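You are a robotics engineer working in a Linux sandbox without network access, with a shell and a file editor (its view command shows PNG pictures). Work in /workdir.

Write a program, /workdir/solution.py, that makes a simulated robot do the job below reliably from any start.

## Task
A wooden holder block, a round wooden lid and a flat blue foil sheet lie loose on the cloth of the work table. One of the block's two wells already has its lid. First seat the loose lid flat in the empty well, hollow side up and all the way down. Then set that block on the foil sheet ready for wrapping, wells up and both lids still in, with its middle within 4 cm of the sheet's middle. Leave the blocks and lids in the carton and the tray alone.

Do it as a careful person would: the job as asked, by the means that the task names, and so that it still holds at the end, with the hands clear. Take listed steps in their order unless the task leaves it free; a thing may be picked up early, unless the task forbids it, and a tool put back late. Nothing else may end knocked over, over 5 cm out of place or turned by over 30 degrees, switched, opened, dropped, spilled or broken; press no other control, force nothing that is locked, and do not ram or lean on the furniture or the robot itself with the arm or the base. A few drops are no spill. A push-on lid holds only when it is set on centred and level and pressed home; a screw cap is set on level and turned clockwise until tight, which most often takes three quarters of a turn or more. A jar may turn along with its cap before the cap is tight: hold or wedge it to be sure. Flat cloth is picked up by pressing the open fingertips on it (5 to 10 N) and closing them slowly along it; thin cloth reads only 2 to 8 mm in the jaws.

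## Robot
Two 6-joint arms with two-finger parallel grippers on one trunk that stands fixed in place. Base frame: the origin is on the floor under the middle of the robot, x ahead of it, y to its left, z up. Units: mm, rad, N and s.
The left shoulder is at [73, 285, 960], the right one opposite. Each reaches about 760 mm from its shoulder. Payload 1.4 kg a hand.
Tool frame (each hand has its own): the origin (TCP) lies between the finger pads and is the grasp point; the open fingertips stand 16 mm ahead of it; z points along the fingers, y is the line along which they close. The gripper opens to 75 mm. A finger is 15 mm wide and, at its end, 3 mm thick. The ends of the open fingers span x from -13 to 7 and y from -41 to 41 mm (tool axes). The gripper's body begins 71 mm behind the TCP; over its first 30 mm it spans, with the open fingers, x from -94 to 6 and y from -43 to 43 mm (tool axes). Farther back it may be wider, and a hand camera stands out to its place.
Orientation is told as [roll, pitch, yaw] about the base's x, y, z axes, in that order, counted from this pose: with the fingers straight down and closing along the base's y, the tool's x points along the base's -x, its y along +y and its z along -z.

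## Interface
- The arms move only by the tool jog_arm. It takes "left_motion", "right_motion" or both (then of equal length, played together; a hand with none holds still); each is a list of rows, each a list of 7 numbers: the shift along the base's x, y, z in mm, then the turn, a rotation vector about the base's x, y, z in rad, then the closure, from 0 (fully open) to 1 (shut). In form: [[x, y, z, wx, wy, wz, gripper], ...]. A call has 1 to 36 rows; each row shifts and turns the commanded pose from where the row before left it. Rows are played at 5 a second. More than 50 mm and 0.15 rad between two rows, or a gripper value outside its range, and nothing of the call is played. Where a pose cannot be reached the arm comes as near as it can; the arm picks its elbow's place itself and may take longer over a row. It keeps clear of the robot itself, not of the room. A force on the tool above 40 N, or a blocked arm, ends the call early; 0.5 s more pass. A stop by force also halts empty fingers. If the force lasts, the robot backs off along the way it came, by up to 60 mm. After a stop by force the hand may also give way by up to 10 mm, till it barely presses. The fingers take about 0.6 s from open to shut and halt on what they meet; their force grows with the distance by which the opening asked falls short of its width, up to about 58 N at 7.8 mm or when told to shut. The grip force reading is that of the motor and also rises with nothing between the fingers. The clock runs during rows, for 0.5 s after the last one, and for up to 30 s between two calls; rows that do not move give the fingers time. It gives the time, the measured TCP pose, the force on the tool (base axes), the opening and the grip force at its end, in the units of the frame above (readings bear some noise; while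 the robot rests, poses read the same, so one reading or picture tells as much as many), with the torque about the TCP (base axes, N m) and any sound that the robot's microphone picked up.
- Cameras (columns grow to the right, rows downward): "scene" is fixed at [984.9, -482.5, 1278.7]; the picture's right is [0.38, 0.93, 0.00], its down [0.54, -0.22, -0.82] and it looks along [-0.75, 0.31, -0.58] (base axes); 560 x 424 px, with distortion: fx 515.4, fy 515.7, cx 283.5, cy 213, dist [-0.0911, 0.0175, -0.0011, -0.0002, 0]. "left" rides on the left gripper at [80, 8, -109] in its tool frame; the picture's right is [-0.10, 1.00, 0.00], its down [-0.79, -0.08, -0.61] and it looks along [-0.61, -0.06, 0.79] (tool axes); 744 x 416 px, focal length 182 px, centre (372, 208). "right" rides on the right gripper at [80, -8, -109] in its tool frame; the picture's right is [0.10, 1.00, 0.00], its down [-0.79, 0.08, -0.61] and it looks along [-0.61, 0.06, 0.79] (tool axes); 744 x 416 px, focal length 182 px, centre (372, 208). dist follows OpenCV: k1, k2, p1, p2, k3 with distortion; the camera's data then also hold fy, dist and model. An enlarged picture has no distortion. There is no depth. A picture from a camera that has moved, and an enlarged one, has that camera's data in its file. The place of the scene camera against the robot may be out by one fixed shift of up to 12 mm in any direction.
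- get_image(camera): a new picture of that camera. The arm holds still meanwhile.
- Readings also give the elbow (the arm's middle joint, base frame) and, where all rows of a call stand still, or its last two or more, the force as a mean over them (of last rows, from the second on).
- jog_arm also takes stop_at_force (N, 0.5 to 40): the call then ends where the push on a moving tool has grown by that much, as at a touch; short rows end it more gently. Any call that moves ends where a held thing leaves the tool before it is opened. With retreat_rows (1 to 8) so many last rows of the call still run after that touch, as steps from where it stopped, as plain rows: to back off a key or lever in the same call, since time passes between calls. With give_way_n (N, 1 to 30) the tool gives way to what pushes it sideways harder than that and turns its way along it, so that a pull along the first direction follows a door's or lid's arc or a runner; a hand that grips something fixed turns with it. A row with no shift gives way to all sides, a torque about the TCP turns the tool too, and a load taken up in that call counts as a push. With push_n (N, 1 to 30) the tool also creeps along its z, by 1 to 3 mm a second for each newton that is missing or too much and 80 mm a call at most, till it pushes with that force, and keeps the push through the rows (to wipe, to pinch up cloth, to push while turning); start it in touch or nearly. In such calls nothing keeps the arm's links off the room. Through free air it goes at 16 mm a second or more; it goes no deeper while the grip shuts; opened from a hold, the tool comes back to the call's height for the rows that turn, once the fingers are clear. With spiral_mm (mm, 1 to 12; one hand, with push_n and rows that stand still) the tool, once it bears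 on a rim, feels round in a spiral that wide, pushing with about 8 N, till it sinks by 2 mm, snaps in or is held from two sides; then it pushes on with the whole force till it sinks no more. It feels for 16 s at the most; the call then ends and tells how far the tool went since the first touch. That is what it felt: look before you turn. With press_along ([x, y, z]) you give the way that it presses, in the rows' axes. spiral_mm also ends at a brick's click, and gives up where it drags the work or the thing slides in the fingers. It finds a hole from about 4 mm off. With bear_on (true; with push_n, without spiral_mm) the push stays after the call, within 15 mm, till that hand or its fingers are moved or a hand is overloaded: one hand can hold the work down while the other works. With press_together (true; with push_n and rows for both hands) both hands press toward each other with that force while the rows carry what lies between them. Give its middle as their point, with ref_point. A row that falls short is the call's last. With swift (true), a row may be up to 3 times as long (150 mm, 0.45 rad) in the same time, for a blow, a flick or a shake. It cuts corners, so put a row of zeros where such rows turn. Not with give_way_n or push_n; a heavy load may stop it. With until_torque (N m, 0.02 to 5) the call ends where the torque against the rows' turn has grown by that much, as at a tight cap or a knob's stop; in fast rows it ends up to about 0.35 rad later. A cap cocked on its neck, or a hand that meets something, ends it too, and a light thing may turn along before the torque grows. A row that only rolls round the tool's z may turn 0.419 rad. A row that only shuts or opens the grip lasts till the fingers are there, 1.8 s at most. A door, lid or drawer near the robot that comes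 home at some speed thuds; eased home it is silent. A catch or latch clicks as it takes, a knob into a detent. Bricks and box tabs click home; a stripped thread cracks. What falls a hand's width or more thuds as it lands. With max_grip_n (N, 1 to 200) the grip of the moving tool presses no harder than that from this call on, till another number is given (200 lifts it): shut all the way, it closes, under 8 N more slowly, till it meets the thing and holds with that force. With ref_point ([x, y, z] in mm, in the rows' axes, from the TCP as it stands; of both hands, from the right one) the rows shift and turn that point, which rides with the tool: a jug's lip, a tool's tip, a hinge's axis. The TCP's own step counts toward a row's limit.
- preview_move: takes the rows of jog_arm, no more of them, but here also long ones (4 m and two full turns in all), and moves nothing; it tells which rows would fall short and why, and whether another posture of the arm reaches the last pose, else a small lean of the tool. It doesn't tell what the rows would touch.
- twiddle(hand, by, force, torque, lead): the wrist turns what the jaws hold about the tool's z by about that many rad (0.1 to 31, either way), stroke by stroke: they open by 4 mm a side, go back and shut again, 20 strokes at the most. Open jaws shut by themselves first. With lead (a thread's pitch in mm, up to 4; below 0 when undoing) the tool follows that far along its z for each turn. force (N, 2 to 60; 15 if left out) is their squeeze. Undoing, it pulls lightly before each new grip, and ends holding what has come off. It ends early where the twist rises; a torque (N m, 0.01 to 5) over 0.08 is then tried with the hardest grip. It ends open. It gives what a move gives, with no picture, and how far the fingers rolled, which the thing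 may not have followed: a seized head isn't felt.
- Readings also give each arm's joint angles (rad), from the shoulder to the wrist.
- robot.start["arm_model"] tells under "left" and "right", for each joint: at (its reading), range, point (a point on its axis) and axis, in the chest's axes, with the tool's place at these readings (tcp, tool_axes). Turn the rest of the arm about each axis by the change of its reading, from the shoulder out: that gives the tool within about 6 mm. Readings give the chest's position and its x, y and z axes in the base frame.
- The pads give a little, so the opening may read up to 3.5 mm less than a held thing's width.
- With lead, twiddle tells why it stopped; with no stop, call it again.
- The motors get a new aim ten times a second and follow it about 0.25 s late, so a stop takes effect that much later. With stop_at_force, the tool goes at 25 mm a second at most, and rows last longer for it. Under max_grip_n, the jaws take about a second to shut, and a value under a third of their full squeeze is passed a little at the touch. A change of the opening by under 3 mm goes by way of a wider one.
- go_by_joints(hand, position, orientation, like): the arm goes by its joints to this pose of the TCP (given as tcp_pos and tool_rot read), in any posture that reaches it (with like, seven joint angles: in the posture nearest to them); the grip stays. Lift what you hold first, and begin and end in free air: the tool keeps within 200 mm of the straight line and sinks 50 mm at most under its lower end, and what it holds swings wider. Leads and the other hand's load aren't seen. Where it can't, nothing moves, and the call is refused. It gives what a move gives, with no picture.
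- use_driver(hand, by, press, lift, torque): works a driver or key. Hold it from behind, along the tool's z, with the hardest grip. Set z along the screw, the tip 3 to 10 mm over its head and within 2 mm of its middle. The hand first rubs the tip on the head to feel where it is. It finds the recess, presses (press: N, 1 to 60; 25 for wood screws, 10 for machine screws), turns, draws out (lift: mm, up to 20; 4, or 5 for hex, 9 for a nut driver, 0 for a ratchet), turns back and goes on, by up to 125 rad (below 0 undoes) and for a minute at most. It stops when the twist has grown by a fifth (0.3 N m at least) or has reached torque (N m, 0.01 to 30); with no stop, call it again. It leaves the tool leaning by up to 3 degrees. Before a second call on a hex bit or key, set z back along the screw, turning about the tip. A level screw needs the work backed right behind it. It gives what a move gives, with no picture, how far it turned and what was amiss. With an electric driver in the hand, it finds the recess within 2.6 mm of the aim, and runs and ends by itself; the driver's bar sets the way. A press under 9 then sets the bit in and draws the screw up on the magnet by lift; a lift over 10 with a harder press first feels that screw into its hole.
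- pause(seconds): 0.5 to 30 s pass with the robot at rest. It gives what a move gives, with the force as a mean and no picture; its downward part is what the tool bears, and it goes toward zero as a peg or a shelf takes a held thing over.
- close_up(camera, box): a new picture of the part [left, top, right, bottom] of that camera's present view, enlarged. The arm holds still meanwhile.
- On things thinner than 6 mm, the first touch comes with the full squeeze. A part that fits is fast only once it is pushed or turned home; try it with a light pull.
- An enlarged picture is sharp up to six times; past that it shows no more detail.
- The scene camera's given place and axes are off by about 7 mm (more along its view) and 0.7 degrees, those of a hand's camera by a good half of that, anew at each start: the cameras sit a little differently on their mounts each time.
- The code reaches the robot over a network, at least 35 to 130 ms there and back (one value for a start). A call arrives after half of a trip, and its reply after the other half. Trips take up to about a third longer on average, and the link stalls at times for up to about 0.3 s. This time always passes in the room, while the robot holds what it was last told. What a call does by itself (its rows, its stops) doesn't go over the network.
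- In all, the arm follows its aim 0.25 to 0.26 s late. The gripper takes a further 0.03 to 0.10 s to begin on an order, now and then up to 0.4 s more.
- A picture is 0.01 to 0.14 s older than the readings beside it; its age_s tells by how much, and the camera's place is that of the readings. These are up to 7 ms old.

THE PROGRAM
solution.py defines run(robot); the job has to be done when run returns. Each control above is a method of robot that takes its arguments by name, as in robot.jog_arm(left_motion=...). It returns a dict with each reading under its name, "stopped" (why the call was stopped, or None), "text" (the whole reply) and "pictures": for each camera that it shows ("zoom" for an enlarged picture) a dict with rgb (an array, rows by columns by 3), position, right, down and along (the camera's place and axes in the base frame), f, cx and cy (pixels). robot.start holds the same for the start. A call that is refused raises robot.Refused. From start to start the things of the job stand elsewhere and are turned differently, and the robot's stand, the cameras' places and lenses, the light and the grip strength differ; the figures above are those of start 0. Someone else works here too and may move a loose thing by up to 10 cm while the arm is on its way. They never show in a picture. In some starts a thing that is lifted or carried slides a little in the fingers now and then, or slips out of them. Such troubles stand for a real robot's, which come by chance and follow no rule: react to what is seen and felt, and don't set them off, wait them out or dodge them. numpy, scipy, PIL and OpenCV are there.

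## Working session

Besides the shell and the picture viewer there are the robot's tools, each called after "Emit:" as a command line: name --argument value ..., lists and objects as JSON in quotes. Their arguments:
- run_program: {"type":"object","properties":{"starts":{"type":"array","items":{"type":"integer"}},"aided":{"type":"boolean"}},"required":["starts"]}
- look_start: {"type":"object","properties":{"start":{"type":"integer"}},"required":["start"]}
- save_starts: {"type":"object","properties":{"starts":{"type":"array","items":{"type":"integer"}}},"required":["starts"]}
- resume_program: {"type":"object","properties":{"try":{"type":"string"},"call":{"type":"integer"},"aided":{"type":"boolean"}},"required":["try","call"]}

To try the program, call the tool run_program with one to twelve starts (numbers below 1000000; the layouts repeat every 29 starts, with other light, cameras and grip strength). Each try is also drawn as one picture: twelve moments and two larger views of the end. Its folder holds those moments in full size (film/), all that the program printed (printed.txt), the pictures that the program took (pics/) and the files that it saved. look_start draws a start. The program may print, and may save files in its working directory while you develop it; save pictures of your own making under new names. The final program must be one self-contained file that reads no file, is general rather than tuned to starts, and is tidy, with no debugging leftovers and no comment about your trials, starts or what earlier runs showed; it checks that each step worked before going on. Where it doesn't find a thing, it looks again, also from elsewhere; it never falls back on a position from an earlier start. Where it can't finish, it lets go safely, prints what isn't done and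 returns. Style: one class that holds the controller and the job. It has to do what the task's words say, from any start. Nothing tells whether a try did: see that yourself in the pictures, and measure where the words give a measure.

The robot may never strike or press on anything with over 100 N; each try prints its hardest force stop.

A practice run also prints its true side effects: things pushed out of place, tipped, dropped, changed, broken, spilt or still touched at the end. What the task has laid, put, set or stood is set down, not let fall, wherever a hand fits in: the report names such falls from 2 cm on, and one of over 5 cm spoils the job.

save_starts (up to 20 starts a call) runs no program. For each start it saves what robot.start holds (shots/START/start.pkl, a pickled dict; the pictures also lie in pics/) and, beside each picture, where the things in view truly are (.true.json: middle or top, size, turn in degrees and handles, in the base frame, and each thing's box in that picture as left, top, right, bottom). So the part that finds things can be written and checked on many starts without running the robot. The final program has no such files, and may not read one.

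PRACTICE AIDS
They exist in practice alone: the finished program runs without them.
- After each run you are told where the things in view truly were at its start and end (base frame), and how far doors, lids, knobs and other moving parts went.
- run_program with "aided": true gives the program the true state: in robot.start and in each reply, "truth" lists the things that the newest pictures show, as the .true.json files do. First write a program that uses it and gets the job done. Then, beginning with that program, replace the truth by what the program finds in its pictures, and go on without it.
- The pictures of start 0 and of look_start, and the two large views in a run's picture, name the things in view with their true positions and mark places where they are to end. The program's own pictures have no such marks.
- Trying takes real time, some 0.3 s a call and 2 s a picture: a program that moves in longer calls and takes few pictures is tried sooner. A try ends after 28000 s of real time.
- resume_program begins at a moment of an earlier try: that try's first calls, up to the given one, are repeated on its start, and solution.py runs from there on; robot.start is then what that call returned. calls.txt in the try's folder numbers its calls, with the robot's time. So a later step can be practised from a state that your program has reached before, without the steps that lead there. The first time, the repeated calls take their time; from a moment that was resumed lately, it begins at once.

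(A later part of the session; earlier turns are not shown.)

```bash
cd /workdir; mkdir -p dev; cat > dev/ls.py <<'E'
import json,pickle,glob
import numpy as np
for s in range(40):
    d=pickle.load(open(f'shots/{s}/start.pkl','rb'))
    th={}
    for c in ['scene','right','left']:
        for t in json.load(open(f'shots/{s}/pics/000_{c}.true.json'))['things']:
            key=(t['name'],tuple(t.get('centre',t.get('top'))))
            th[key]=t
    print(s,'L',d['left_tcp_pos'],'R',d['right_tcp_pos'],d['right_tool_rot'],d['pictures']['scene']['position'],d['chest position'])
    for k,t in th.items():
        print('    ',k[0],k[1],t.get('size'),t.get('yaw'),t.get('tilt'),t.get('foot_top_z'),t.get('corners',''),t.get('top_z',''))
E
python3 dev/ls.py
```

```text
0 L [273.4, 8.6, 928.1] R [307.3, -347.0, 1025.7] [0.005, -0.01, 0.01] [ 984.9 -482.5 1278.7] [-0.1, 0.2, 960.1]
     round wooden lid (518.0, -120.0, 725.0) [38.0, 38.0, 11.0] -68.0 0 [720.0, 731.0]  
     block (565.0, -229.0, 735.0) [39.0, 39.0] -90.0 None None  
     wooden holder block (565.0, -250.0, 736.0) [92.0, 45.0, 33.0] -90.0 0 [720.0, 753.0]  
     foil wrapping sheet (515.0, -440.0, 721.0) None None None None [[599.0, -525.0, 720.0], [590.0, -346.0, 720.0], [430.0, -355.0, 720.0], [441.0, -531.0, 722.0]] 727.0
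     round wooden lid (565.0, -272.0, 740.0) [38.0, 38.0, 11.0] -90.0 0 [735.0, 746.0]  
1 L [403.9, 373.7, 923.3] R [239.9, -348.4, 956.3] [0.004, -0.004, 0.009] [1418.9  220.5 1500.6] [0.2, -0.0, 960.0]
     round wooden lid (444.0, -108.0, 725.0) [38.0, 38.0, 11.0] 3.0 0 [720.0, 731.0]  
     block (515.0, -229.0, 735.0) [39.0, 39.0] -90.0 None None  
     wooden holder block (515.0, -250.0, 736.0) [92.0, 45.0, 33.0] -90.0 0 [720.0, 753.0]  
     foil wrapping sheet (465.0, -440.0, 721.0) None None None None [[549.0, -525.0, 720.0], [540.0, -346.0, 720.0], [380.0, -355.0, 720.0], [391.0, -531.0, 722.0]] 727.0
     long unfinished wooden box (695.0, 450.0, 749.0) [130.0, 68.0, 50.0] -90.0 0 [724.0, 774.0]  
     round wooden lid (515.0, -272.0, 740.0) [38.0, 38.0, 11.0] -90.0 0 [735.0, 746.0]  
     wooden holder block (685.0, 225.0, 741.0) [92.0, 45.0, 33.0] -82.0 180 [725.0, 758.0]  
     foil wrapping sheet (460.0, 700.0, 721.0) None None None None [[545.0, 783.0, 721.0], [388.0, 795.0, 721.0], [374.0, 616.0, 720.0], [534.0, 605.0, 720.0]] 726.0
     square unfinished wooden box (778.0, 408.0, 806.0) [98.0, 92.0, 55.0] -90.0 0 [779.0, 834.0]  
     low unfinished wooden box (774.0, 508.0, 806.0) [98.0, 78.0, 55.0] -90.0 0 [779.0, 834.0]  
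     wooden holder block (783.0, 311.0, 741.0) [92.0, 45.0, 33.0] -178.0 180 [725.0, 758.0]  
     wooden holder block (774.0, 265.0, 741.0) [92.0, 45.0, 33.0] -179.0 180 [725.0, 758.0]  
2 L [268.4, -33.8, 927.3] R [299.9, -463.9, 926.7] [0.002, -0.007, -0.007] [ 766.9  113.1 1341. ] [0.0, -0.0, 960.1]
     round wooden lid (427.0, -228.0, 725.0) [38.0, 38.0, 11.0] 175.0 0 [720.0, 731.0]  
     block (515.0, -229.0, 735.0) [39.0, 39.0] -90.0 None None  
     wooden holder block (515.0, -250.0, 736.0) [92.0, 45.0, 33.0] -90.0 0 [720.0, 753.0]  
     foil wrapping sheet (465.0, -440.0, 721.0) None None None None [[549.0, -525.0, 720.0], [540.0, -346.0, 720.0], [380.0, -355.0, 720.0], [391.0, -531.0, 722.0]] 727.0
     round wooden lid (515.0, -272.0, 740.0) [38.0, 38.0, 11.0] -90.0 0 [735.0, 746.0]  
     tape strip (636.0, -535.0, 786.0) [18.0, 44.0, 0.0] -91.0 0 [786.0, 786.0]  
     tape strip (636.0, -586.0, 786.0) [18.0, 44.0, 0.0] -91.0 0 [786.0, 786.0]  
     tape roll (710.0, -561.0, 782.0) None None None None  
3 L [312.8, 360.4, 956.4] R [327.3, -409.4, 926.1] [0.01, 0.007, -0.009] [ 958.5  135.3 1541.5] [-0.3, -0.0, 959.8]
     round wooden lid (548.0, -64.0, 725.0) [38.0, 38.0, 11.0] -22.0 0 [720.0, 731.0]  
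     block (515.0, -229.0, 735.0) [39.0, 39.0] -90.0 None None  
     wooden holder block (515.0, -250.0, 736.0) [92.0, 45.0, 33.0] -90.0 0 [720.0, 753.0]  
     foil wrapping sheet (465.0, -440.0, 721.0) None None None None [[549.0, -525.0, 720.0], [540.0, -346.0, 720.0], [380.0, -355.0, 720.0], [391.0, -531.0, 722.0]] 727.0
     round wooden lid (515.0, -272.0, 740.0) [38.0, 38.0, 11.0] -90.0 0 [735.0, 746.0]  
     tape strip (636.0, -535.0, 786.0) [18.0, 44.0, 0.0] -91.0 0 [786.0, 786.0]  
     tape strip (635.0, -586.0, 786.0) [18.0, 44.0, 0.0] -91.0 0 [786.0, 786.0]  
     tape roll (710.0, -562.0, 782.0) None None None None  
     foil wrapping sheet (460.0, 700.0, 721.0) None None None None [[545.0, 783.0, 721.0], [388.0, 795.0, 721.0], [375.0, 616.0, 720.0], [534.0, 605.0, 720.0]] 726.0
4 L [273.5, 3.3, 928.1] R [284.7, -273.3, 1007.9] [0.007, -0.006, 0.0] [1027.5  -55.3 1291. ] [-0.1, 0.0, 960.0]
     round wooden lid (587.0, -125.0, 725.0) [38.0, 38.0, 11.0] -35.0 0 [720.0, 731.0]  
     block (565.0, -229.0, 735.0) [39.0, 39.0] -90.0 None None  
     wooden holder block (565.0, -250.0, 736.0) [92.0, 45.0, 33.0] -90.0 0 [720.0, 753.0]  
     foil wrapping sheet (515.0, -440.0, 721.0) None None None None [[599.0, -525.0, 720.0], [590.0, -346.0, 720.0], [430.0, -355.0, 720.0], [441.0, -531.0, 722.0]] 727.0
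     round wooden lid (565.0, -272.0, 740.0) [38.0, 38.0, 11.0] -90.0 0 [735.0, 746.0]  
5 L [405.5, 370.7, 922.4] R [244.4, -336.6, 1003.7] [0.005, 0.002, 0.009] [1167.3   31.4 1330.8] [-0.1, -0.0, 960.0]
     round wooden lid (448.0, -63.0, 725.0) [38.0, 38.0, 11.0] -159.0 0 [720.0, 731.0]  
     block (515.0, -279.0, 735.0) [39.0, 39.0] -90.0 None None  
     wooden holder block (515.0, -300.0, 736.0) [92.0, 45.0, 33.0] -90.0 0 [720.0, 753.0]  
     foil wrapping sheet (465.0, -490.0, 721.0) None None None None [[549.0, -575.0, 720.0], [540.0, -396.0, 720.0], [380.0, -405.0, 720.0], [391.0, -581.0, 722.0]] 727.0
     long unfinished wooden box (695.0, 400.0, 749.0) [130.0, 68.0, 50.0] -90.0 0 [724.0, 774.0]  
     foil wrapping sheet (460.0, 650.0, 721.0) None None None None [[545.0, 733.0, 721.0], [388.0, 745.0, 721.0], [374.0, 566.0, 720.0], [534.0, 555.0, 720.0]] 726.0
     round wooden lid (515.0, -322.0, 740.0) [38.0, 38.0, 11.0] -90.0 0 [735.0, 746.0]  
     wooden holder block (685.0, 175.0, 741.0) [92.0, 45.0, 33.0] -82.0 180 [725.0, 758.0]  
     square unfinished wooden box (778.0, 358.0, 806.0) [98.0, 92.0, 55.0] -90.0 0 [779.0, 834.0]  
     low unfinished wooden box (774.0, 458.0, 806.0) [98.0, 78.0, 55.0] -90.0 0 [779.0, 834.0]  
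     square unfinished wooden box (778.0, 358.0, 751.0) [98.0, 92.0, 55.0] -90.0 0 [724.0, 779.0]  
     low unfinished wooden box (774.0, 458.0, 751.0) [98.0, 78.0, 55.0] -90.0 0 [724.0, 779.0]  
     wooden holder block (783.0, 261.0, 741.0) [92.0, 45.0, 33.0] -178.0 180 [725.0, 758.0]  
     wooden holder block (774.0, 215.0, 741.0) [92.0, 45.0, 33.0] -179.0 180 [725.0, 758.0]  
6 L [405.3, 378.6, 920.7] R [299.0, -374.2, 976.4] [0.007, -0.002, 0.009] [1203.2  100.7 1349.1] [-0.2, 0.0, 960.0]
     round wooden lid (525.0, -44.0, 725.0) [38.0, 38.0, 11.0] -20.0 0 [720.0, 731.0]  
     block (565.0, -279.0, 735.0) [39.0, 39.0] -90.0 None None  
     wooden holder block (565.0, -300.0, 736.0) [92.0, 45.0, 33.0] -90.0 0 [720.0, 753.0]  
     foil wrapping sheet (515.0, -490.0, 721.0) None None None None [[599.0, -575.0, 720.0], [590.0, -396.0, 720.0], [430.0, -405.0, 720.0], [441.0, -581.0, 722.0]] 727.0
     foil wrapping sheet (510.0, 650.0, 721.0) None None None None [[595.0, 733.0, 721.0], [438.0, 745.0, 721.0], [425.0, 566.0, 720.0], [584.0, 555.0, 720.0]] 726.0
     round wooden lid (565.0, -322.0, 740.0) [38.0, 38.0, 11.0] -90.0 0 [735.0, 746.0]  
     long unfinished wooden box (745.0, 400.0, 749.0) [130.0, 68.0, 50.0] -90.0 0 [724.0, 774.0]  
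     wooden holder block (735.0, 175.0, 741.0) [92.0, 45.0, 33.0] -82.0 180 [725.0, 758.0]  
     square unfinished wooden box (828.0, 358.0, 806.0) [98.0, 92.0, 55.0] -90.0 0 [779.0, 834.0]  
     low unfinished wooden box (824.0, 458.0, 806.0) [98.0, 78.0, 55.0] -90.0 0 [779.0, 834.0]  
7 L [271.7, -7.3, 928.7] R [257.0, -402.4, 965.6] [-0.007, 0.003, -0.005] [ 700.9 -580.3 1348.2] [-0.1, 0.1, 960.1]
     round wooden lid (384.0, -189.0, 725.0) [38.0, 38.0, 11.0] 140.0 0 [720.0, 731.0]  
     block (465.0, -179.0, 735.0) [39.0, 39.0] -90.0 None None  
     wooden holder block (465.0, -200.0, 736.0) [92.0, 45.0, 33.0] -90.0 0 [720.0, 753.0]  
     foil wrapping sheet (415.0, -390.0, 721.0) None None None None [[499.0, -475.0, 720.0], [490.0, -296.0, 720.0], [330.0, -305.0, 720.0], [341.0, -481.0, 722.0]] 727.0
     round wooden lid (465.0, -222.0, 740.0) [38.0, 38.0, 11.0] -90.0 0 [735.0, 746.0]  
     tape strip (586.0, -485.0, 786.0) [18.0, 44.0, 0.0] -91.0 0 [786.0, 786.0]  
     tape strip (586.0, -536.0, 786.0) [18.0, 44.0, 0.0] -91.0 0 [786.0, 786.0]  
8 L [385.5, 424.0, 927.8] R [277.9, -282.5, 965.6] [-0.003, -0.01, 0.0] [1057.8  -37.1 1505.2] [-0.1, 0.0, 959.9]
     round wooden lid (498.0, 25.0, 725.0) [38.0, 38.0, 11.0] 145.0 0 [720.0, 731.0]  
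     block (565.0, -179.0, 735.0) [39.0, 39.0] -90.0 None None  
     wooden holder block (565.0, -200.0, 736.0) [92.0, 45.0, 33.0] -90.0 0 [720.0, 753.0]  
     foil wrapping sheet (515.0, -390.0, 721.0) None None None None [[599.0, -475.0, 720.0], [590.0, -296.0, 720.0], [430.0, -305.0, 720.0], [441.0, -481.0, 722.0]] 727.0
     round wooden lid (565.0, -222.0, 740.0) [38.0, 38.0, 11.0] -90.0 0 [735.0, 746.0]  
     foil wrapping sheet (510.0, 750.0, 721.0) None None None None [[595.0, 833.0, 721.0], [438.0, 845.0, 721.0], [425.0, 666.0, 720.0], [584.0, 655.0, 720.0]] 726.0
9 L [273.7, -1.6, 952.3] R [307.1, -462.1, 956.7] [0.005, -0.005, -0.007] [ 956.5 -295.1 1306.8] [-0.1, 0.0, 960.0]
     round wooden lid (438.0, -213.0, 725.0) [38.0, 38.0, 11.0] 82.0 0 [720.0, 731.0]  
     block (515.0, -229.0, 735.0) [39.0, 39.0] -90.0 None None  
     wooden holder block (515.0, -250.0, 736.0) [92.0, 45.0, 33.0] -90.0 0 [720.0, 753.0]  
     foil wrapping sheet (465.0, -440.0, 721.0) None None None None [[549.0, -525.0, 720.0], [540.0, -346.0, 720.0], [380.0, -355.0, 720.0], [391.0, -531.0, 722.0]] 727.0
     round wooden lid (515.0, -272.0, 740.0) [38.0, 38.0, 11.0] -90.0 0 [735.0, 746.0]  
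     tape strip (636.0, -535.0, 786.0) [18.0, 44.0, 0.0] -91.0 0 [786.0, 786.0]  
     tape strip (635.0, -586.0, 786.0) [18.0, 44.0, 0.0] -91.0 0 [786.0, 786.0]  
     tape roll (710.0, -562.0, 782.0) None None None None  
10 L [396.5, 406.2, 927.6] R [350.9, -340.6, 955.2] [-0.009, -0.002, 0.007] [ 828.2 -334.4 1561. ] [-0.1, -0.0, 960.1]
     round wooden lid (474.0, -51.0, 725.0) [38.0, 38.0, 11.0] -149.0 0 [720.0, 731.0]  
     block (515.0, -179.0, 735.0) [39.0, 39.0] -90.0 None None  
     wooden holder block (515.0, -200.0, 736.0) [92.0, 45.0, 33.0] -90.0 0 [720.0, 753.0]  
     foil wrapping sheet (465.0, -390.0, 721.0) None None None None [[549.0, -475.0, 720.0], [540.0, -296.0, 720.0], [380.0, -305.0, 720.0], [391.0, -481.0, 722.0]] 727.0
     round wooden lid (515.0, -222.0, 740.0) [38.0, 38.0, 11.0] -90.0 0 [735.0, 746.0]  
     wooden holder block (685.0, 275.0, 741.0) [92.0, 45.0, 33.0] -82.0 180 [725.0, 758.0]  
     foil wrapping sheet (460.0, 750.0, 721.0) None None None None [[545.0, 833.0, 721.0], [388.0, 845.0, 721.0], [375.0, 666.0, 720.0], [534.0, 655.0, 720.0]] 726.0
     low unfinished wooden box (774.0, 558.0, 806.0) [98.0, 78.0, 55.0] -90.0 0 [779.0, 834.0]  
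     tape roll (710.0, -512.0, 782.0) None None None None  
11 L [314.0, 352.8, 945.9] R [282.6, -358.3, 1016.1] [0.009, 0.009, 0.009] [1213.3   26.9 1315.3] [0.1, 0.1, 960.0]
     round wooden lid (552.0, -72.0, 725.0) [38.0, 38.0, 11.0] 51.0 0 [720.0, 731.0]  
     block (565.0, -279.0, 735.0) [39.0, 39.0] -90.0 None None  
     wooden holder block (565.0, -300.0, 736.0) [92.0, 45.0, 33.0] -90.0 0 [720.0, 753.0]  
     foil wrapping sheet (515.0, -490.0, 721.0) None None None None [[599.0, -575.0, 720.0], [590.0, -396.0, 720.0], [430.0, -405.0, 720.0], [441.0, -581.0, 722.0]] 727.0
     round wooden lid (565.0, -322.0, 740.0) [38.0, 38.0, 11.0] -90.0 0 [735.0, 746.0]  
     foil wrapping sheet (510.0, 650.0, 721.0) None None None None [[595.0, 733.0, 721.0], [438.0, 745.0, 721.0], [425.0, 566.0, 720.0], [584.0, 555.0, 720.0]] 726.0
12 L [273.5, -6.4, 927.7] R [288.0, -451.1, 996.1] [0.0, 0.007, -0.005] [ 855.5 -327.  1395.4] [-0.1, 0.0, 959.9]
     round wooden lid (341.0, -72.0, 725.0) [38.0, 38.0, 11.0] -13.0 0 [720.0, 731.0]  
     block (465.0, -229.0, 735.0) [39.0, 39.0] -90.0 None None  
     wooden holder block (465.0, -250.0, 736.0) [92.0, 45.0, 33.0] -90.0 0 [720.0, 753.0]  
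     foil wrapping sheet (415.0, -440.0, 721.0) None None None None [[499.0, -525.0, 720.0], [490.0, -346.0, 720.0], [330.0, -355.0, 720.0], [341.0, -531.0, 722.0]] 727.0
     round wooden lid (465.0, -272.0, 740.0) [38.0, 38.0, 11.0] -90.0 0 [735.0, 746.0]  
     tape strip (586.0, -535.0, 786.0) [18.0, 44.0, 0.0] -91.0 0 [786.0, 786.0]  
     tape strip (585.0, -586.0, 786.0) [18.0, 44.0, 0.0] -91.0 0 [786.0, 786.0]  
     tape roll (660.0, -562.0, 782.0) None None None None  
13 L [389.2, 416.9, 927.0] R [287.2, -273.8, 970.9] [-0.005, -0.009, -0.004] [1066.7  397.8 1340.8] [0.0, -0.0, 960.0]
     round wooden lid (467.0, -25.0, 725.0) [38.0, 38.0, 11.0] -64.0 0 [720.0, 731.0]  
     block (565.0, -179.0, 735.0) [39.0, 39.0] -90.0 None None  
     wooden holder block (565.0, -200.0, 736.0) [92.0, 45.0, 33.0] -90.0 0 [720.0, 753.0]  
     foil wrapping sheet (515.0, -390.0, 721.0) None None None None [[599.0, -475.0, 720.0], [590.0, -296.0, 720.0], [430.0, -305.0, 720.0], [441.0, -481.0, 722.0]] 727.0
     round wooden lid (565.0, -222.0, 740.0) [38.0, 38.0, 11.0] -90.0 0 [735.0, 746.0]  
     foil wrapping sheet (510.0, 750.0, 721.0) None None None None [[595.0, 833.0, 721.0], [438.0, 845.0, 721.0], [425.0, 666.0, 720.0], [584.0, 655.0, 720.0]] 726.0
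     wooden holder block (735.0, 275.0, 741.0) [92.0, 45.0, 33.0] -82.0 180 [725.0, 758.0]  
14 L [304.2, 389.4, 962.9] R [399.1, -383.0, 926.0] [-0.007, -0.004, 0.01] [1006.4 -471.1 1335.5] [0.0, 0.1, 960.1]
     round wooden lid (554.0, 18.0, 725.0) [38.0, 38.0, 11.0] -13.0 0 [720.0, 731.0]  
     block (565.0, -179.0, 735.0) [39.0, 39.0] -90.0 None None  
     wooden holder block (565.0, -200.0, 736.0) [92.0, 45.0, 33.0] -90.0 0 [720.0, 753.0]  
     foil wrapping sheet (515.0, -390.0, 721.0) None None None None [[599.0, -475.0, 720.0], [590.0, -296.0, 720.0], [430.0, -305.0, 720.0], [441.0, -481.0, 722.0]] 727.0
     round wooden lid (565.0, -222.0, 740.0) [38.0, 38.0, 11.0] -90.0 0 [735.0, 746.0]  
     tape roll (760.0, -511.0, 782.0) None None None None  
     tape dispenser (766.0, -512.0, 756.0) [72.0, 170.0, 73.0] -91.0 0 [720.0, 793.0]  
15 L [273.3, -11.4, 928.1] R [250.8, -343.6, 987.6] [-0.007, 0.0, 0.009] [ 804.3 -269.9 1447.1] [0.1, 0.1, 959.8]
     round wooden lid (452.0, -179.0, 725.0) [38.0, 38.0, 11.0] -106.0 0 [720.0, 731.0]  
     block (515.0, -179.0, 735.0) [39.0, 39.0] -90.0 None None  
     wooden holder block (515.0, -200.0, 736.0) [92.0, 45.0, 33.0] -90.0 0 [720.0, 753.0]  
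     foil wrapping sheet (465.0, -390.0, 721.0) None None None None [[549.0, -475.0, 720.0], [540.0, -296.0, 720.0], [380.0, -305.0, 720.0], [391.0, -481.0, 722.0]] 727.0
     round wooden lid (515.0, -222.0, 740.0) [38.0, 38.0, 11.0] -90.0 0 [735.0, 746.0]  
16 L [399.4, 396.0, 926.7] R [280.0, -279.5, 955.1] [0.007, -0.011, -0.002] [ 322.9  556.8 1559.4] [-0.1, 0.1, 960.2]
     round wooden lid (554.0, -8.0, 725.0) [38.0, 38.0, 11.0] 150.0 0 [720.0, 731.0]  
     block (515.0, -229.0, 735.0) [39.0, 39.0] -90.0 None None  
     wooden holder block (515.0, -250.0, 736.0) [92.0, 45.0, 33.0] -90.0 0 [720.0, 753.0]  
     foil wrapping sheet (465.0, -440.0, 721.0) None None None None [[549.0, -525.0, 720.0], [540.0, -346.0, 720.0], [380.0, -355.0, 720.0], [391.0, -531.0, 722.0]] 727.0
< truncated lines 148-230 >
...1.0 0 [720.0, 731.0]  
     block (515.0, -229.0, 735.0) [39.0, 39.0] -90.0 None None  
     wooden holder block (515.0, -250.0, 736.0) [92.0, 45.0, 33.0] -90.0 0 [720.0, 753.0]  
     foil wrapping sheet (465.0, -440.0, 721.0) None None None None [[549.0, -525.0, 720.0], [540.0, -346.0, 720.0], [380.0, -355.0, 720.0], [391.0, -531.0, 722.0]] 727.0
     round wooden lid (515.0, -272.0, 740.0) [38.0, 38.0, 11.0] -90.0 0 [735.0, 746.0]  
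24 L [272.3, -24.4, 927.9] R [301.1, -441.3, 926.0] [0.004, -0.009, -0.002] [ 953.1 -118.6 1226.8] [-0.0, 0.0, 960.0]
     round wooden lid (409.0, -168.0, 725.0) [38.0, 38.0, 11.0] -176.0 0 [720.0, 731.0]  
     block (465.0, -229.0, 735.0) [39.0, 39.0] -90.0 None None  
     wooden holder block (465.0, -250.0, 736.0) [92.0, 45.0, 33.0] -90.0 0 [720.0, 753.0]  
     foil wrapping sheet (415.0, -440.0, 721.0) None None None None [[499.0, -525.0, 720.0], [490.0, -346.0, 720.0], [330.0, -355.0, 720.0], [341.0, -531.0, 722.0]] 727.0
     round wooden lid (465.0, -272.0, 740.0) [38.0, 38.0, 11.0] -90.0 0 [735.0, 746.0]  
     tape strip (586.0, -535.0, 786.0) [18.0, 44.0, 0.0] -91.0 0 [786.0, 786.0]  
     tape strip (586.0, -586.0, 786.0) [18.0, 44.0, 0.0] -91.0 0 [786.0, 786.0]  
     tape roll (660.0, -561.0, 782.0) None None None None  
     tape dispenser (666.0, -562.0, 756.0) [72.0, 170.0, 73.0] -91.0 0 [720.0, 793.0]  
25 L [399.6, 398.5, 921.7] R [271.6, -286.0, 958.7] [0.009, -0.005, -0.002] [  96.3 -591.3 1474.9] [-0.1, 0.0, 960.0]
     round wooden lid (609.0, -82.0, 725.0) [38.0, 38.0, 11.0] -91.0 0 [720.0, 731.0]  
     block (565.0, -229.0, 735.0) [39.0, 39.0] -90.0 None None  
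     wooden holder block (565.0, -250.0, 736.0) [92.0, 45.0, 33.0] -90.0 0 [720.0, 753.0]  
     foil wrapping sheet (515.0, -440.0, 721.0) None None None None [[599.0, -525.0, 720.0], [590.0, -346.0, 720.0], [430.0, -355.0, 720.0], [441.0, -531.0, 722.0]] 727.0
     round wooden lid (565.0, -272.0, 740.0) [38.0, 38.0, 11.0] -90.0 0 [735.0, 746.0]  
     foil wrapping sheet (510.0, 700.0, 721.0) None None None None [[595.0, 783.0, 721.0], [438.0, 795.0, 721.0], [424.0, 616.0, 720.0], [584.0, 605.0, 720.0]] 726.0
     long unfinished wooden box (745.0, 450.0, 749.0) [130.0, 68.0, 50.0] -90.0 0 [724.0, 774.0]  
     square unfinished wooden box (828.0, 408.0, 806.0) [98.0, 92.0, 55.0] -90.0 0 [779.0, 834.0]  
26 L [270.6, -23.3, 928.7] R [289.9, -377.3, 1009.2] [0.007, -0.002, 0.007] [ 946.2 -445.5 1255.1] [-0.0, -0.1, 960.0]
     round wooden lid (543.0, -198.0, 725.0) [38.0, 38.0, 11.0] 57.0 0 [720.0, 731.0]  
     block (465.0, -229.0, 735.0) [39.0, 39.0] -90.0 None None  
     wooden holder block (465.0, -250.0, 736.0) [92.0, 45.0, 33.0] -90.0 0 [720.0, 753.0]  
     foil wrapping sheet (415.0, -440.0, 721.0) None None None None [[499.0, -525.0, 720.0], [490.0, -346.0, 720.0], [330.0, -355.0, 720.0], [341.0, -531.0, 722.0]] 727.0
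     round wooden lid (465.0, -272.0, 740.0) [38.0, 38.0, 11.0] -90.0 0 [735.0, 746.0]  
     tape strip (586.0, -535.0, 786.0) [18.0, 44.0, 0.0] -91.0 0 [786.0, 786.0]  
     tape strip (585.0, -586.0, 786.0) [18.0, 44.0, 0.0] -91.0 0 [786.0, 786.0]  
27 L [270.8, 26.8, 974.5] R [339.4, -310.3, 926.4] [-0.009, -0.007, 0.007] [1049.5 -283.2 1258.4] [0.1, 0.1, 959.9]
     round wooden lid (596.0, -80.0, 725.0) [38.0, 38.0, 11.0] 176.0 0 [720.0, 731.0]  
     block (565.0, -179.0, 735.0) [39.0, 39.0] -90.0 None None  
     wooden holder block (565.0, -200.0, 736.0) [92.0, 45.0, 33.0] -90.0 0 [720.0, 753.0]  
     foil wrapping sheet (515.0, -390.0, 721.0) None None None None [[599.0, -475.0, 720.0], [590.0, -296.0, 720.0], [430.0, -305.0, 720.0], [441.0, -481.0, 722.0]] 727.0
     round wooden lid (565.0, -222.0, 740.0) [38.0, 38.0, 11.0] -90.0 0 [735.0, 746.0]  
     tape strip (686.0, -485.0, 786.0) [18.0, 44.0, 0.0] -91.0 0 [786.0, 786.0]  
     tape strip (686.0, -536.0, 786.0) [18.0, 44.0, 0.0] -91.0 0 [786.0, 786.0]  
28 L [270.9, -20.7, 928.5] R [328.9, -365.4, 926.4] [0.007, -0.006, 0.009] [ 606.1  236.9 1414.1] [-0.0, -0.1, 959.9]
     round wooden lid (417.0, -130.0, 725.0) [38.0, 38.0, 11.0] -88.0 0 [720.0, 731.0]  
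     block (565.0, -229.0, 735.0) [39.0, 39.0] -90.0 None None  
     wooden holder block (565.0, -250.0, 736.0) [92.0, 45.0, 33.0] -90.0 0 [720.0, 753.0]  
     foil wrapping sheet (515.0, -440.0, 721.0) None None None None [[599.0, -525.0, 720.0], [590.0, -346.0, 720.0], [430.0, -355.0, 720.0], [441.0, -531.0, 722.0]] 727.0
     round wooden lid (565.0, -272.0, 740.0) [38.0, 38.0, 11.0] -90.0 0 [735.0, 746.0]  
     tape strip (686.0, -535.0, 786.0) [18.0, 44.0, 0.0] -91.0 0 [786.0, 786.0]  
     tape strip (685.0, -586.0, 786.0) [18.0, 44.0, 0.0] -91.0 0 [786.0, 786.0]  
29 L [271.9, 1.7, 965.0] R [303.4, -384.5, 986.3] [0.002, -0.014, 0.01] [ 829.7 -525.7 1412.1] [-0.1, 0.1, 960.1]
     round wooden lid (518.0, -120.0, 725.0) [38.0, 38.0, 11.0] -68.0 0 [720.0, 731.0]  
     block (565.0, -229.0, 735.0) [39.0, 39.0] -90.0 None None  
     wooden holder block (565.0, -250.0, 736.0) [92.0, 45.0, 33.0] -90.0 0 [720.0, 753.0]  
     foil wrapping sheet (515.0, -440.0, 721.0) None None None None [[599.0, -525.0, 720.0], [590.0, -346.0, 720.0], [430.0, -355.0, 720.0], [441.0, -531.0, 722.0]] 727.0
     round wooden lid (565.0, -272.0, 740.0) [38.0, 38.0, 11.0] -90.0 0 [735.0, 746.0]  
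30 L [315.3, 350.6, 956.8] R [374.1, -411.8, 926.6] [0.003, -0.005, 0.009] [ 961.7  196.2 1493.3] [0.0, 0.0, 959.9]
     round wooden lid (444.0, -108.0, 725.0) [38.0, 38.0, 11.0] 3.0 0 [720.0, 731.0]  
     block (515.0, -229.0, 735.0) [39.0, 39.0] -90.0 None None  
     wooden holder block (515.0, -250.0, 736.0) [92.0, 45.0, 33.0] -90.0 0 [720.0, 753.0]  
     foil wrapping sheet (465.0, -440.0, 721.0) None None None None [[549.0, -525.0, 720.0], [540.0, -346.0, 720.0], [380.0, -355.0, 720.0], [391.0, -531.0, 722.0]] 727.0
     round wooden lid (515.0, -272.0, 740.0) [38.0, 38.0, 11.0] -90.0 0 [735.0, 746.0]  
     tape strip (636.0, -535.0, 786.0) [18.0, 44.0, 0.0] -91.0 0 [786.0, 786.0]  
     tape strip (635.0, -586.0, 786.0) [18.0, 44.0, 0.0] -91.0 0 [786.0, 786.0]  
     tape roll (710.0, -562.0, 782.0) None None None None  
     tape dispenser (716.0, -562.0, 756.0) [72.0, 170.0, 73.0] -91.0 0 [720.0, 793.0]  
     foil wrapping sheet (460.0, 700.0, 721.0) None None None None [[545.0, 783.0, 721.0], [388.0, 795.0, 721.0], [375.0, 616.0, 720.0], [534.0, 605.0, 720.0]] 726.0
31 L [271.9, -10.6, 927.0] R [305.3, -338.3, 946.6] [0.006, -0.005, 0.009] [ 830.7 -753.7 1702.4] [-0.1, 0.0, 959.8]
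     round wooden lid (427.0, -228.0, 725.0) [38.0, 38.0, 11.0] 175.0 0 [720.0, 731.0]  
     block (515.0, -229.0, 735.0) [39.0, 39.0] -90.0 None None  
     wooden holder block (515.0, -250.0, 736.0) [92.0, 45.0, 33.0] -90.0 0 [720.0, 753.0]  
     foil wrapping sheet (465.0, -440.0, 721.0) None None None None [[549.0, -525.0, 720.0], [540.0, -346.0, 720.0], [380.0, -355.0, 720.0], [391.0, -531.0, 722.0]] 727.0
     round wooden lid (515.0, -272.0, 740.0) [38.0, 38.0, 11.0] -90.0 0 [735.0, 746.0]  
     tape strip (636.0, -535.0, 786.0) [18.0, 44.0, 0.0] -91.0 0 [786.0, 786.0]  
     tape strip (636.0, -586.0, 786.0) [18.0, 44.0, 0.0] -91.0 0 [786.0, 786.0]  
32 L [400.1, 387.8, 926.2] R [250.7, -300.3, 963.4] [0.007, 0.01, 0.008] [1451.8  195.3 1504.6] [-0.1, -0.1, 960.0]
     round wooden lid (548.0, -64.0, 725.0) [38.0, 38.0, 11.0] -22.0 0 [720.0, 731.0]  
     block (515.0, -229.0, 735.0) [39.0, 39.0] -90.0 None None  
     wooden holder block (515.0, -250.0, 736.0) [92.0, 45.0, 33.0] -90.0 0 [720.0, 753.0]  
     foil wrapping sheet (465.0, -440.0, 721.0) None None None None [[549.0, -525.0, 720.0], [540.0, -346.0, 720.0], [380.0, -355.0, 720.0], [391.0, -531.0, 722.0]] 727.0
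     round wooden lid (515.0, -272.0, 740.0) [38.0, 38.0, 11.0] -90.0 0 [735.0, 746.0]  
     long unfinished wooden box (695.0, 450.0, 749.0) [130.0, 68.0, 50.0] -90.0 0 [724.0, 774.0]  
     wooden holder block (685.0, 225.0, 741.0) [92.0, 45.0, 33.0] -82.0 180 [725.0, 758.0]  
     foil wrapping sheet (460.0, 700.0, 721.0) None None None None [[545.0, 783.0, 721.0], [388.0, 795.0, 721.0], [374.0, 616.0, 720.0], [534.0, 605.0, 720.0]] 726.0
     square unfinished wooden box (778.0, 408.0, 806.0) [98.0, 92.0, 55.0] -90.0 0 [779.0, 834.0]  
     low unfinished wooden box (774.0, 508.0, 806.0) [98.0, 78.0, 55.0] -90.0 0 [779.0, 834.0]  
     wooden holder block (783.0, 311.0, 741.0) [92.0, 45.0, 33.0] -178.0 180 [725.0, 758.0]  
     wooden holder block (774.0, 265.0, 741.0) [92.0, 45.0, 33.0] -179.0 180 [725.0, 758.0]  
33 L [270.4, -22.7, 966.4] R [288.8, -315.2, 1031.4] [0.005, -0.005, 0.009] [ 673.4 -697.6 1377.8] [-0.2, -0.2, 960.2]
     round wooden lid (587.0, -125.0, 725.0) [38.0, 38.0, 11.0] -35.0 0 [720.0, 731.0]  
     block (565.0, -229.0, 735.0) [39.0, 39.0] -90.0 None None  
     wooden holder block (565.0, -250.0, 736.0) [92.0, 45.0, 33.0] -90.0 0 [720.0, 753.0]  
     foil wrapping sheet (515.0, -440.0, 721.0) None None None None [[599.0, -525.0, 720.0], [590.0, -346.0, 720.0], [430.0, -355.0, 720.0], [441.0, -531.0, 722.0]] 727.0
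     round wooden lid (565.0, -272.0, 740.0) [38.0, 38.0, 11.0] -90.0 0 [735.0, 746.0]  
34 L [406.3, 370.8, 922.2] R [249.2, -338.1, 976.5] [0.007, 0.0, 0.009] [ 971.6  213.  1521.2] [0.0, -0.0, 960.0]
     round wooden lid (448.0, -63.0, 725.0) [38.0, 38.0, 11.0] -159.0 0 [720.0, 731.0]  
     block (515.0, -279.0, 735.0) [39.0, 39.0] -90.0 None None  
     wooden holder block (515.0, -300.0, 736.0) [92.0, 45.0, 33.0] -90.0 0 [720.0, 753.0]  
     foil wrapping sheet (465.0, -490.0, 721.0) None None None None [[549.0, -575.0, 720.0], [540.0, -396.0, 720.0], [380.0, -405.0, 720.0], [391.0, -581.0, 722.0]] 727.0
     long unfinished wooden box (695.0, 400.0, 749.0) [130.0, 68.0, 50.0] -90.0 0 [724.0, 774.0]  
     foil wrapping sheet (460.0, 650.0, 721.0) None None None None [[545.0, 733.0, 721.0], [388.0, 745.0, 721.0], [374.0, 566.0, 720.0], [534.0, 555.0, 720.0]] 726.0
     round wooden lid (515.0, -322.0, 740.0) [38.0, 38.0, 11.0] -90.0 0 [735.0, 746.0]  
     square unfinished wooden box (778.0, 358.0, 806.0) [98.0, 92.0, 55.0] -90.0 0 [779.0, 834.0]  
     low unfinished wooden box (774.0, 458.0, 806.0) [98.0, 78.0, 55.0] -90.0 0 [779.0, 834.0]  
     square unfinished wooden box (778.0, 358.0, 751.0) [98.0, 92.0, 55.0] -90.0 0 [724.0, 779.0]  
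     low unfinished wooden box (774.0, 458.0, 751.0) [98.0, 78.0, 55.0] -90.0 0 [724.0, 779.0]  
35 L [404.5, 378.7, 922.0] R [291.9, -342.0, 969.7] [0.007, 0.0, 0.008] [1198.8   12.4 1376.4] [-0.0, -0.1, 959.9]
     round wooden lid (525.0, -44.0, 725.0) [38.0, 38.0, 11.0] -20.0 0 [720.0, 731.0]  
     block (565.0, -279.0, 735.0) [39.0, 39.0] -90.0 None None  
     wooden holder block (565.0, -300.0, 736.0) [92.0, 45.0, 33.0] -90.0 0 [720.0, 753.0]  
     foil wrapping sheet (515.0, -490.0, 721.0) None None None None [[599.0, -575.0, 720.0], [590.0, -396.0, 720.0], [430.0, -405.0, 720.0], [441.0, -581.0, 722.0]] 727.0
     foil wrapping sheet (510.0, 650.0, 721.0) None None None None [[595.0, 733.0, 721.0], [438.0, 745.0, 721.0], [425.0, 566.0, 720.0], [584.0, 555.0, 720.0]] 726.0
     round wooden lid (565.0, -322.0, 740.0) [38.0, 38.0, 11.0] -90.0 0 [735.0, 746.0]  
     long unfinished wooden box (745.0, 400.0, 749.0) [130.0, 68.0, 50.0] -90.0 0 [724.0, 774.0]  
     wooden holder block (735.0, 175.0, 741.0) [92.0, 45.0, 33.0] -82.0 180 [725.0, 758.0]  
     square unfinished wooden box (828.0, 358.0, 806.0) [98.0, 92.0, 55.0] -90.0 0 [779.0, 834.0]  
     low unfinished wooden box (824.0, 458.0, 806.0) [98.0, 78.0, 55.0] -90.0 0 [779.0, 834.0]  
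36 L [271.3, -13.4, 958.4] R [282.6, -397.2, 926.1] [-0.007, 0.002, -0.005] [ 873.8  -39.4 1298.6] [0.2, 0.2, 959.8]
     round wooden lid (384.0, -189.0, 725.0) [38.0, 38.0, 11.0] 140.0 0 [720.0, 731.0]  
     block (465.0, -179.0, 735.0) [39.0, 39.0] -90.0 None None  
     wooden holder block (465.0, -200.0, 736.0) [92.0, 45.0, 33.0] -90.0 0 [720.0, 753.0]  
     foil wrapping sheet (415.0, -390.0, 721.0) None None None None [[499.0, -475.0, 720.0], [490.0, -296.0, 720.0], [330.0, -305.0, 720.0], [341.0, -481.0, 722.0]] 727.0
     round wooden lid (465.0, -222.0, 740.0) [38.0, 38.0, 11.0] -90.0 0 [735.0, 746.0]  
     tape strip (586.0, -485.0, 786.0) [18.0, 44.0, 0.0] -91.0 0 [786.0, 786.0]  
     tape strip (586.0, -536.0, 786.0) [18.0, 44.0, 0.0] -91.0 0 [786.0, 786.0]  
     tape roll (660.0, -511.0, 782.0) None None None None  
     tape dispenser (666.0, -512.0, 756.0) [72.0, 170.0, 73.0] -91.0 0 [720.0, 793.0]  
37 L [385.3, 424.3, 927.8] R [359.4, -298.0, 926.4] [-0.005, -0.008, 0.002] [ 866.7 -519.2 1436.1] [-0.1, -0.1, 960.0]
     round wooden lid (498.0, 25.0, 725.0) [38.0, 38.0, 11.0] 145.0 0 [720.0, 731.0]  
     block (565.0, -179.0, 735.0) [39.0, 39.0] -90.0 None None  
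     wooden holder block (565.0, -200.0, 736.0) [92.0, 45.0, 33.0] -90.0 0 [720.0, 753.0]  
     foil wrapping sheet (515.0, -390.0, 721.0) None None None None [[599.0, -475.0, 720.0], [590.0, -296.0, 720.0], [430.0, -305.0, 720.0], [441.0, -481.0, 722.0]] 727.0
     round wooden lid (565.0, -222.0, 740.0) [38.0, 38.0, 11.0] -90.0 0 [735.0, 746.0]  
     tape strip (686.0, -485.0, 786.0) [18.0, 44.0, 0.0] -91.0 0 [786.0, 786.0]  
     foil wrapping sheet (510.0, 750.0, 721.0) None None None None [[595.0, 833.0, 721.0], [438.0, 845.0, 721.0], [424.0, 666.0, 720.0], [584.0, 655.0, 720.0]] 726.0
     wooden holder block (735.0, 275.0, 741.0) [92.0, 45.0, 33.0] -82.0 180 [725.0, 758.0]  
38 L [269.1, -40.6, 928.4] R [271.8, -331.8, 925.9] [0.005, -0.002, 0.009] [ 817.2 -542.2 1360. ] [0.0, 0.3, 959.9]
     round wooden lid (438.0, -213.0, 725.0) [38.0, 38.0, 11.0] 82.0 0 [720.0, 731.0]  
     block (515.0, -229.0, 735.0) [39.0, 39.0] -90.0 None None  
     wooden holder block (515.0, -250.0, 736.0) [92.0, 45.0, 33.0] -90.0 0 [720.0, 753.0]  
     foil wrapping sheet (465.0, -440.0, 721.0) None None None None [[549.0, -525.0, 720.0], [540.0, -346.0, 720.0], [380.0, -355.0, 720.0], [391.0, -531.0, 722.0]] 727.0
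     round wooden lid (515.0, -272.0, 740.0) [38.0, 38.0, 11.0] -90.0 0 [735.0, 746.0]  
39 L [308.4, 372.5, 965.0] R [283.9, -275.3, 1017.2] [-0.007, -0.002, -0.003] [1089.3 -182.6 1348.6] [0.1, 0.0, 960.1]
     round wooden lid (474.0, -51.0, 725.0) [38.0, 38.0, 11.0] -149.0 0 [720.0, 731.0]  
     block (515.0, -179.0, 735.0) [39.0, 39.0] -90.0 None None  
     wooden holder block (515.0, -200.0, 736.0) [92.0, 45.0, 33.0] -90.0 0 [720.0, 753.0]  
     foil wrapping sheet (465.0, -390.0, 721.0) None None None None [[549.0, -475.0, 720.0], [540.0, -296.0, 720.0], [380.0, -305.0, 720.0], [391.0, -481.0, 722.0]] 727.0
     round wooden lid (515.0, -222.0, 740.0) [38.0, 38.0, 11.0] -90.0 0 [735.0, 746.0]  
     wooden holder block (685.0, 275.0, 741.0) [92.0, 45.0, 33.0] -82.0 180 [725.0, 758.0]  
```

```bash
cd /workdir; cat > dev/mont.py <<'E'
import json,pickle,glob,sys
import numpy as np, cv2
ims=[]
for s in range(12):
    d=pickle.load(open(f'shots/{s}/start.pkl','rb'))
    ims.append(d['pictures']['scene']['rgb'])
print([i.shape for i in ims])
ims=[cv2.resize(i,(560,424)) for i in ims]
m=np.vstack([np.hstack(ims[i:i+3]) for i in range(0,12,3)])
cv2.imwrite('dev/m.png',m[:,:,::-1])
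for s in range(29):
    th={}
    for c in ['scene','right','left']:
        for t in json.load(open(f'shots/{s}/pics/000_{c}.true.json'))['things']:
            key=(t['name'],tuple(t.get('centre',t.get('top'))))
            th[key]=t
    lid=[k[1] for k in th if k[0]=='round wooden lid' and k[1][2]<730 and k[1][1]<150][0]
    b=[k[1] for k in th if k[0]=='wooden holder block' and k[1][2]<738][0]
    print(s,lid,b,np.subtract(lid,b)[:2])
E
python3 dev/mont.py
```

```text
[(424, 560, 3), (424, 560, 3), (424, 560, 3), (424, 560, 3), (424, 560, 3), (424, 560, 3), (424, 560, 3), (424, 560, 3), (424, 560, 3), (424, 560, 3), (424, 560, 3), (424, 560, 3)]
0 (518.0, -120.0, 725.0) (565.0, -250.0, 736.0) [-47. 130.]
1 (444.0, -108.0, 725.0) (515.0, -250.0, 736.0) [-71. 142.]
2 (427.0, -228.0, 725.0) (515.0, -250.0, 736.0) [-88.  22.]
3 (548.0, -64.0, 725.0) (515.0, -250.0, 736.0) [ 33. 186.]
4 (587.0, -125.0, 725.0) (565.0, -250.0, 736.0) [ 22. 125.]
5 (448.0, -63.0, 725.0) (515.0, -300.0, 736.0) [-67. 237.]
6 (525.0, -44.0, 725.0) (565.0, -300.0, 736.0) [-40. 256.]
7 (384.0, -189.0, 725.0) (465.0, -200.0, 736.0) [-81.  11.]
8 (498.0, 25.0, 725.0) (565.0, -200.0, 736.0) [-67. 225.]
9 (438.0, -213.0, 725.0) (515.0, -250.0, 736.0) [-77.  37.]
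10 (474.0, -51.0, 725.0) (515.0, -200.0, 736.0) [-41. 149.]
11 (552.0, -72.0, 725.0) (565.0, -300.0, 736.0) [-13. 228.]
12 (341.0, -72.0, 725.0) (465.0, -250.0, 736.0) [-124.  178.]
13 (467.0, -25.0, 725.0) (565.0, -200.0, 736.0) [-98. 175.]
14 (554.0, 18.0, 725.0) (565.0, -200.0, 736.0) [-11. 218.]
15 (452.0, -179.0, 725.0) (515.0, -200.0, 736.0) [-63.  21.]
16 (554.0, -8.0, 725.0) (515.0, -250.0, 736.0) [ 39. 242.]
17 (455.0, -59.0, 725.0) (515.0, -250.0, 736.0) [-60. 191.]
18 (473.0, -7.0, 725.0) (465.0, -250.0, 736.0) [  8. 243.]
19 (439.0, -20.0, 725.0) (465.0, -250.0, 736.0) [-26. 230.]
20 (545.0, 49.0, 725.0) (515.0, -200.0, 736.0) [ 30. 249.]
21 (349.0, -135.0, 725.0) (465.0, -250.0, 736.0) [-116.  115.]
22 (474.0, -94.0, 725.0) (565.0, -250.0, 736.0) [-91. 156.]
23 (471.0, -118.0, 725.0) (515.0, -250.0, 736.0) [-44. 132.]
24 (409.0, -168.0, 725.0) (465.0, -250.0, 736.0) [-56.  82.]
25 (609.0, -82.0, 725.0) (565.0, -250.0, 736.0) [ 44. 168.]
26 (543.0, -198.0, 725.0) (465.0, -250.0, 736.0) [78. 52.]
27 (596.0, -80.0, 725.0) (565.0, -200.0, 736.0) [ 31. 120.]
28 (417.0, -130.0, 725.0) (565.0, -250.0, 736.0) [-148.  120.]
```

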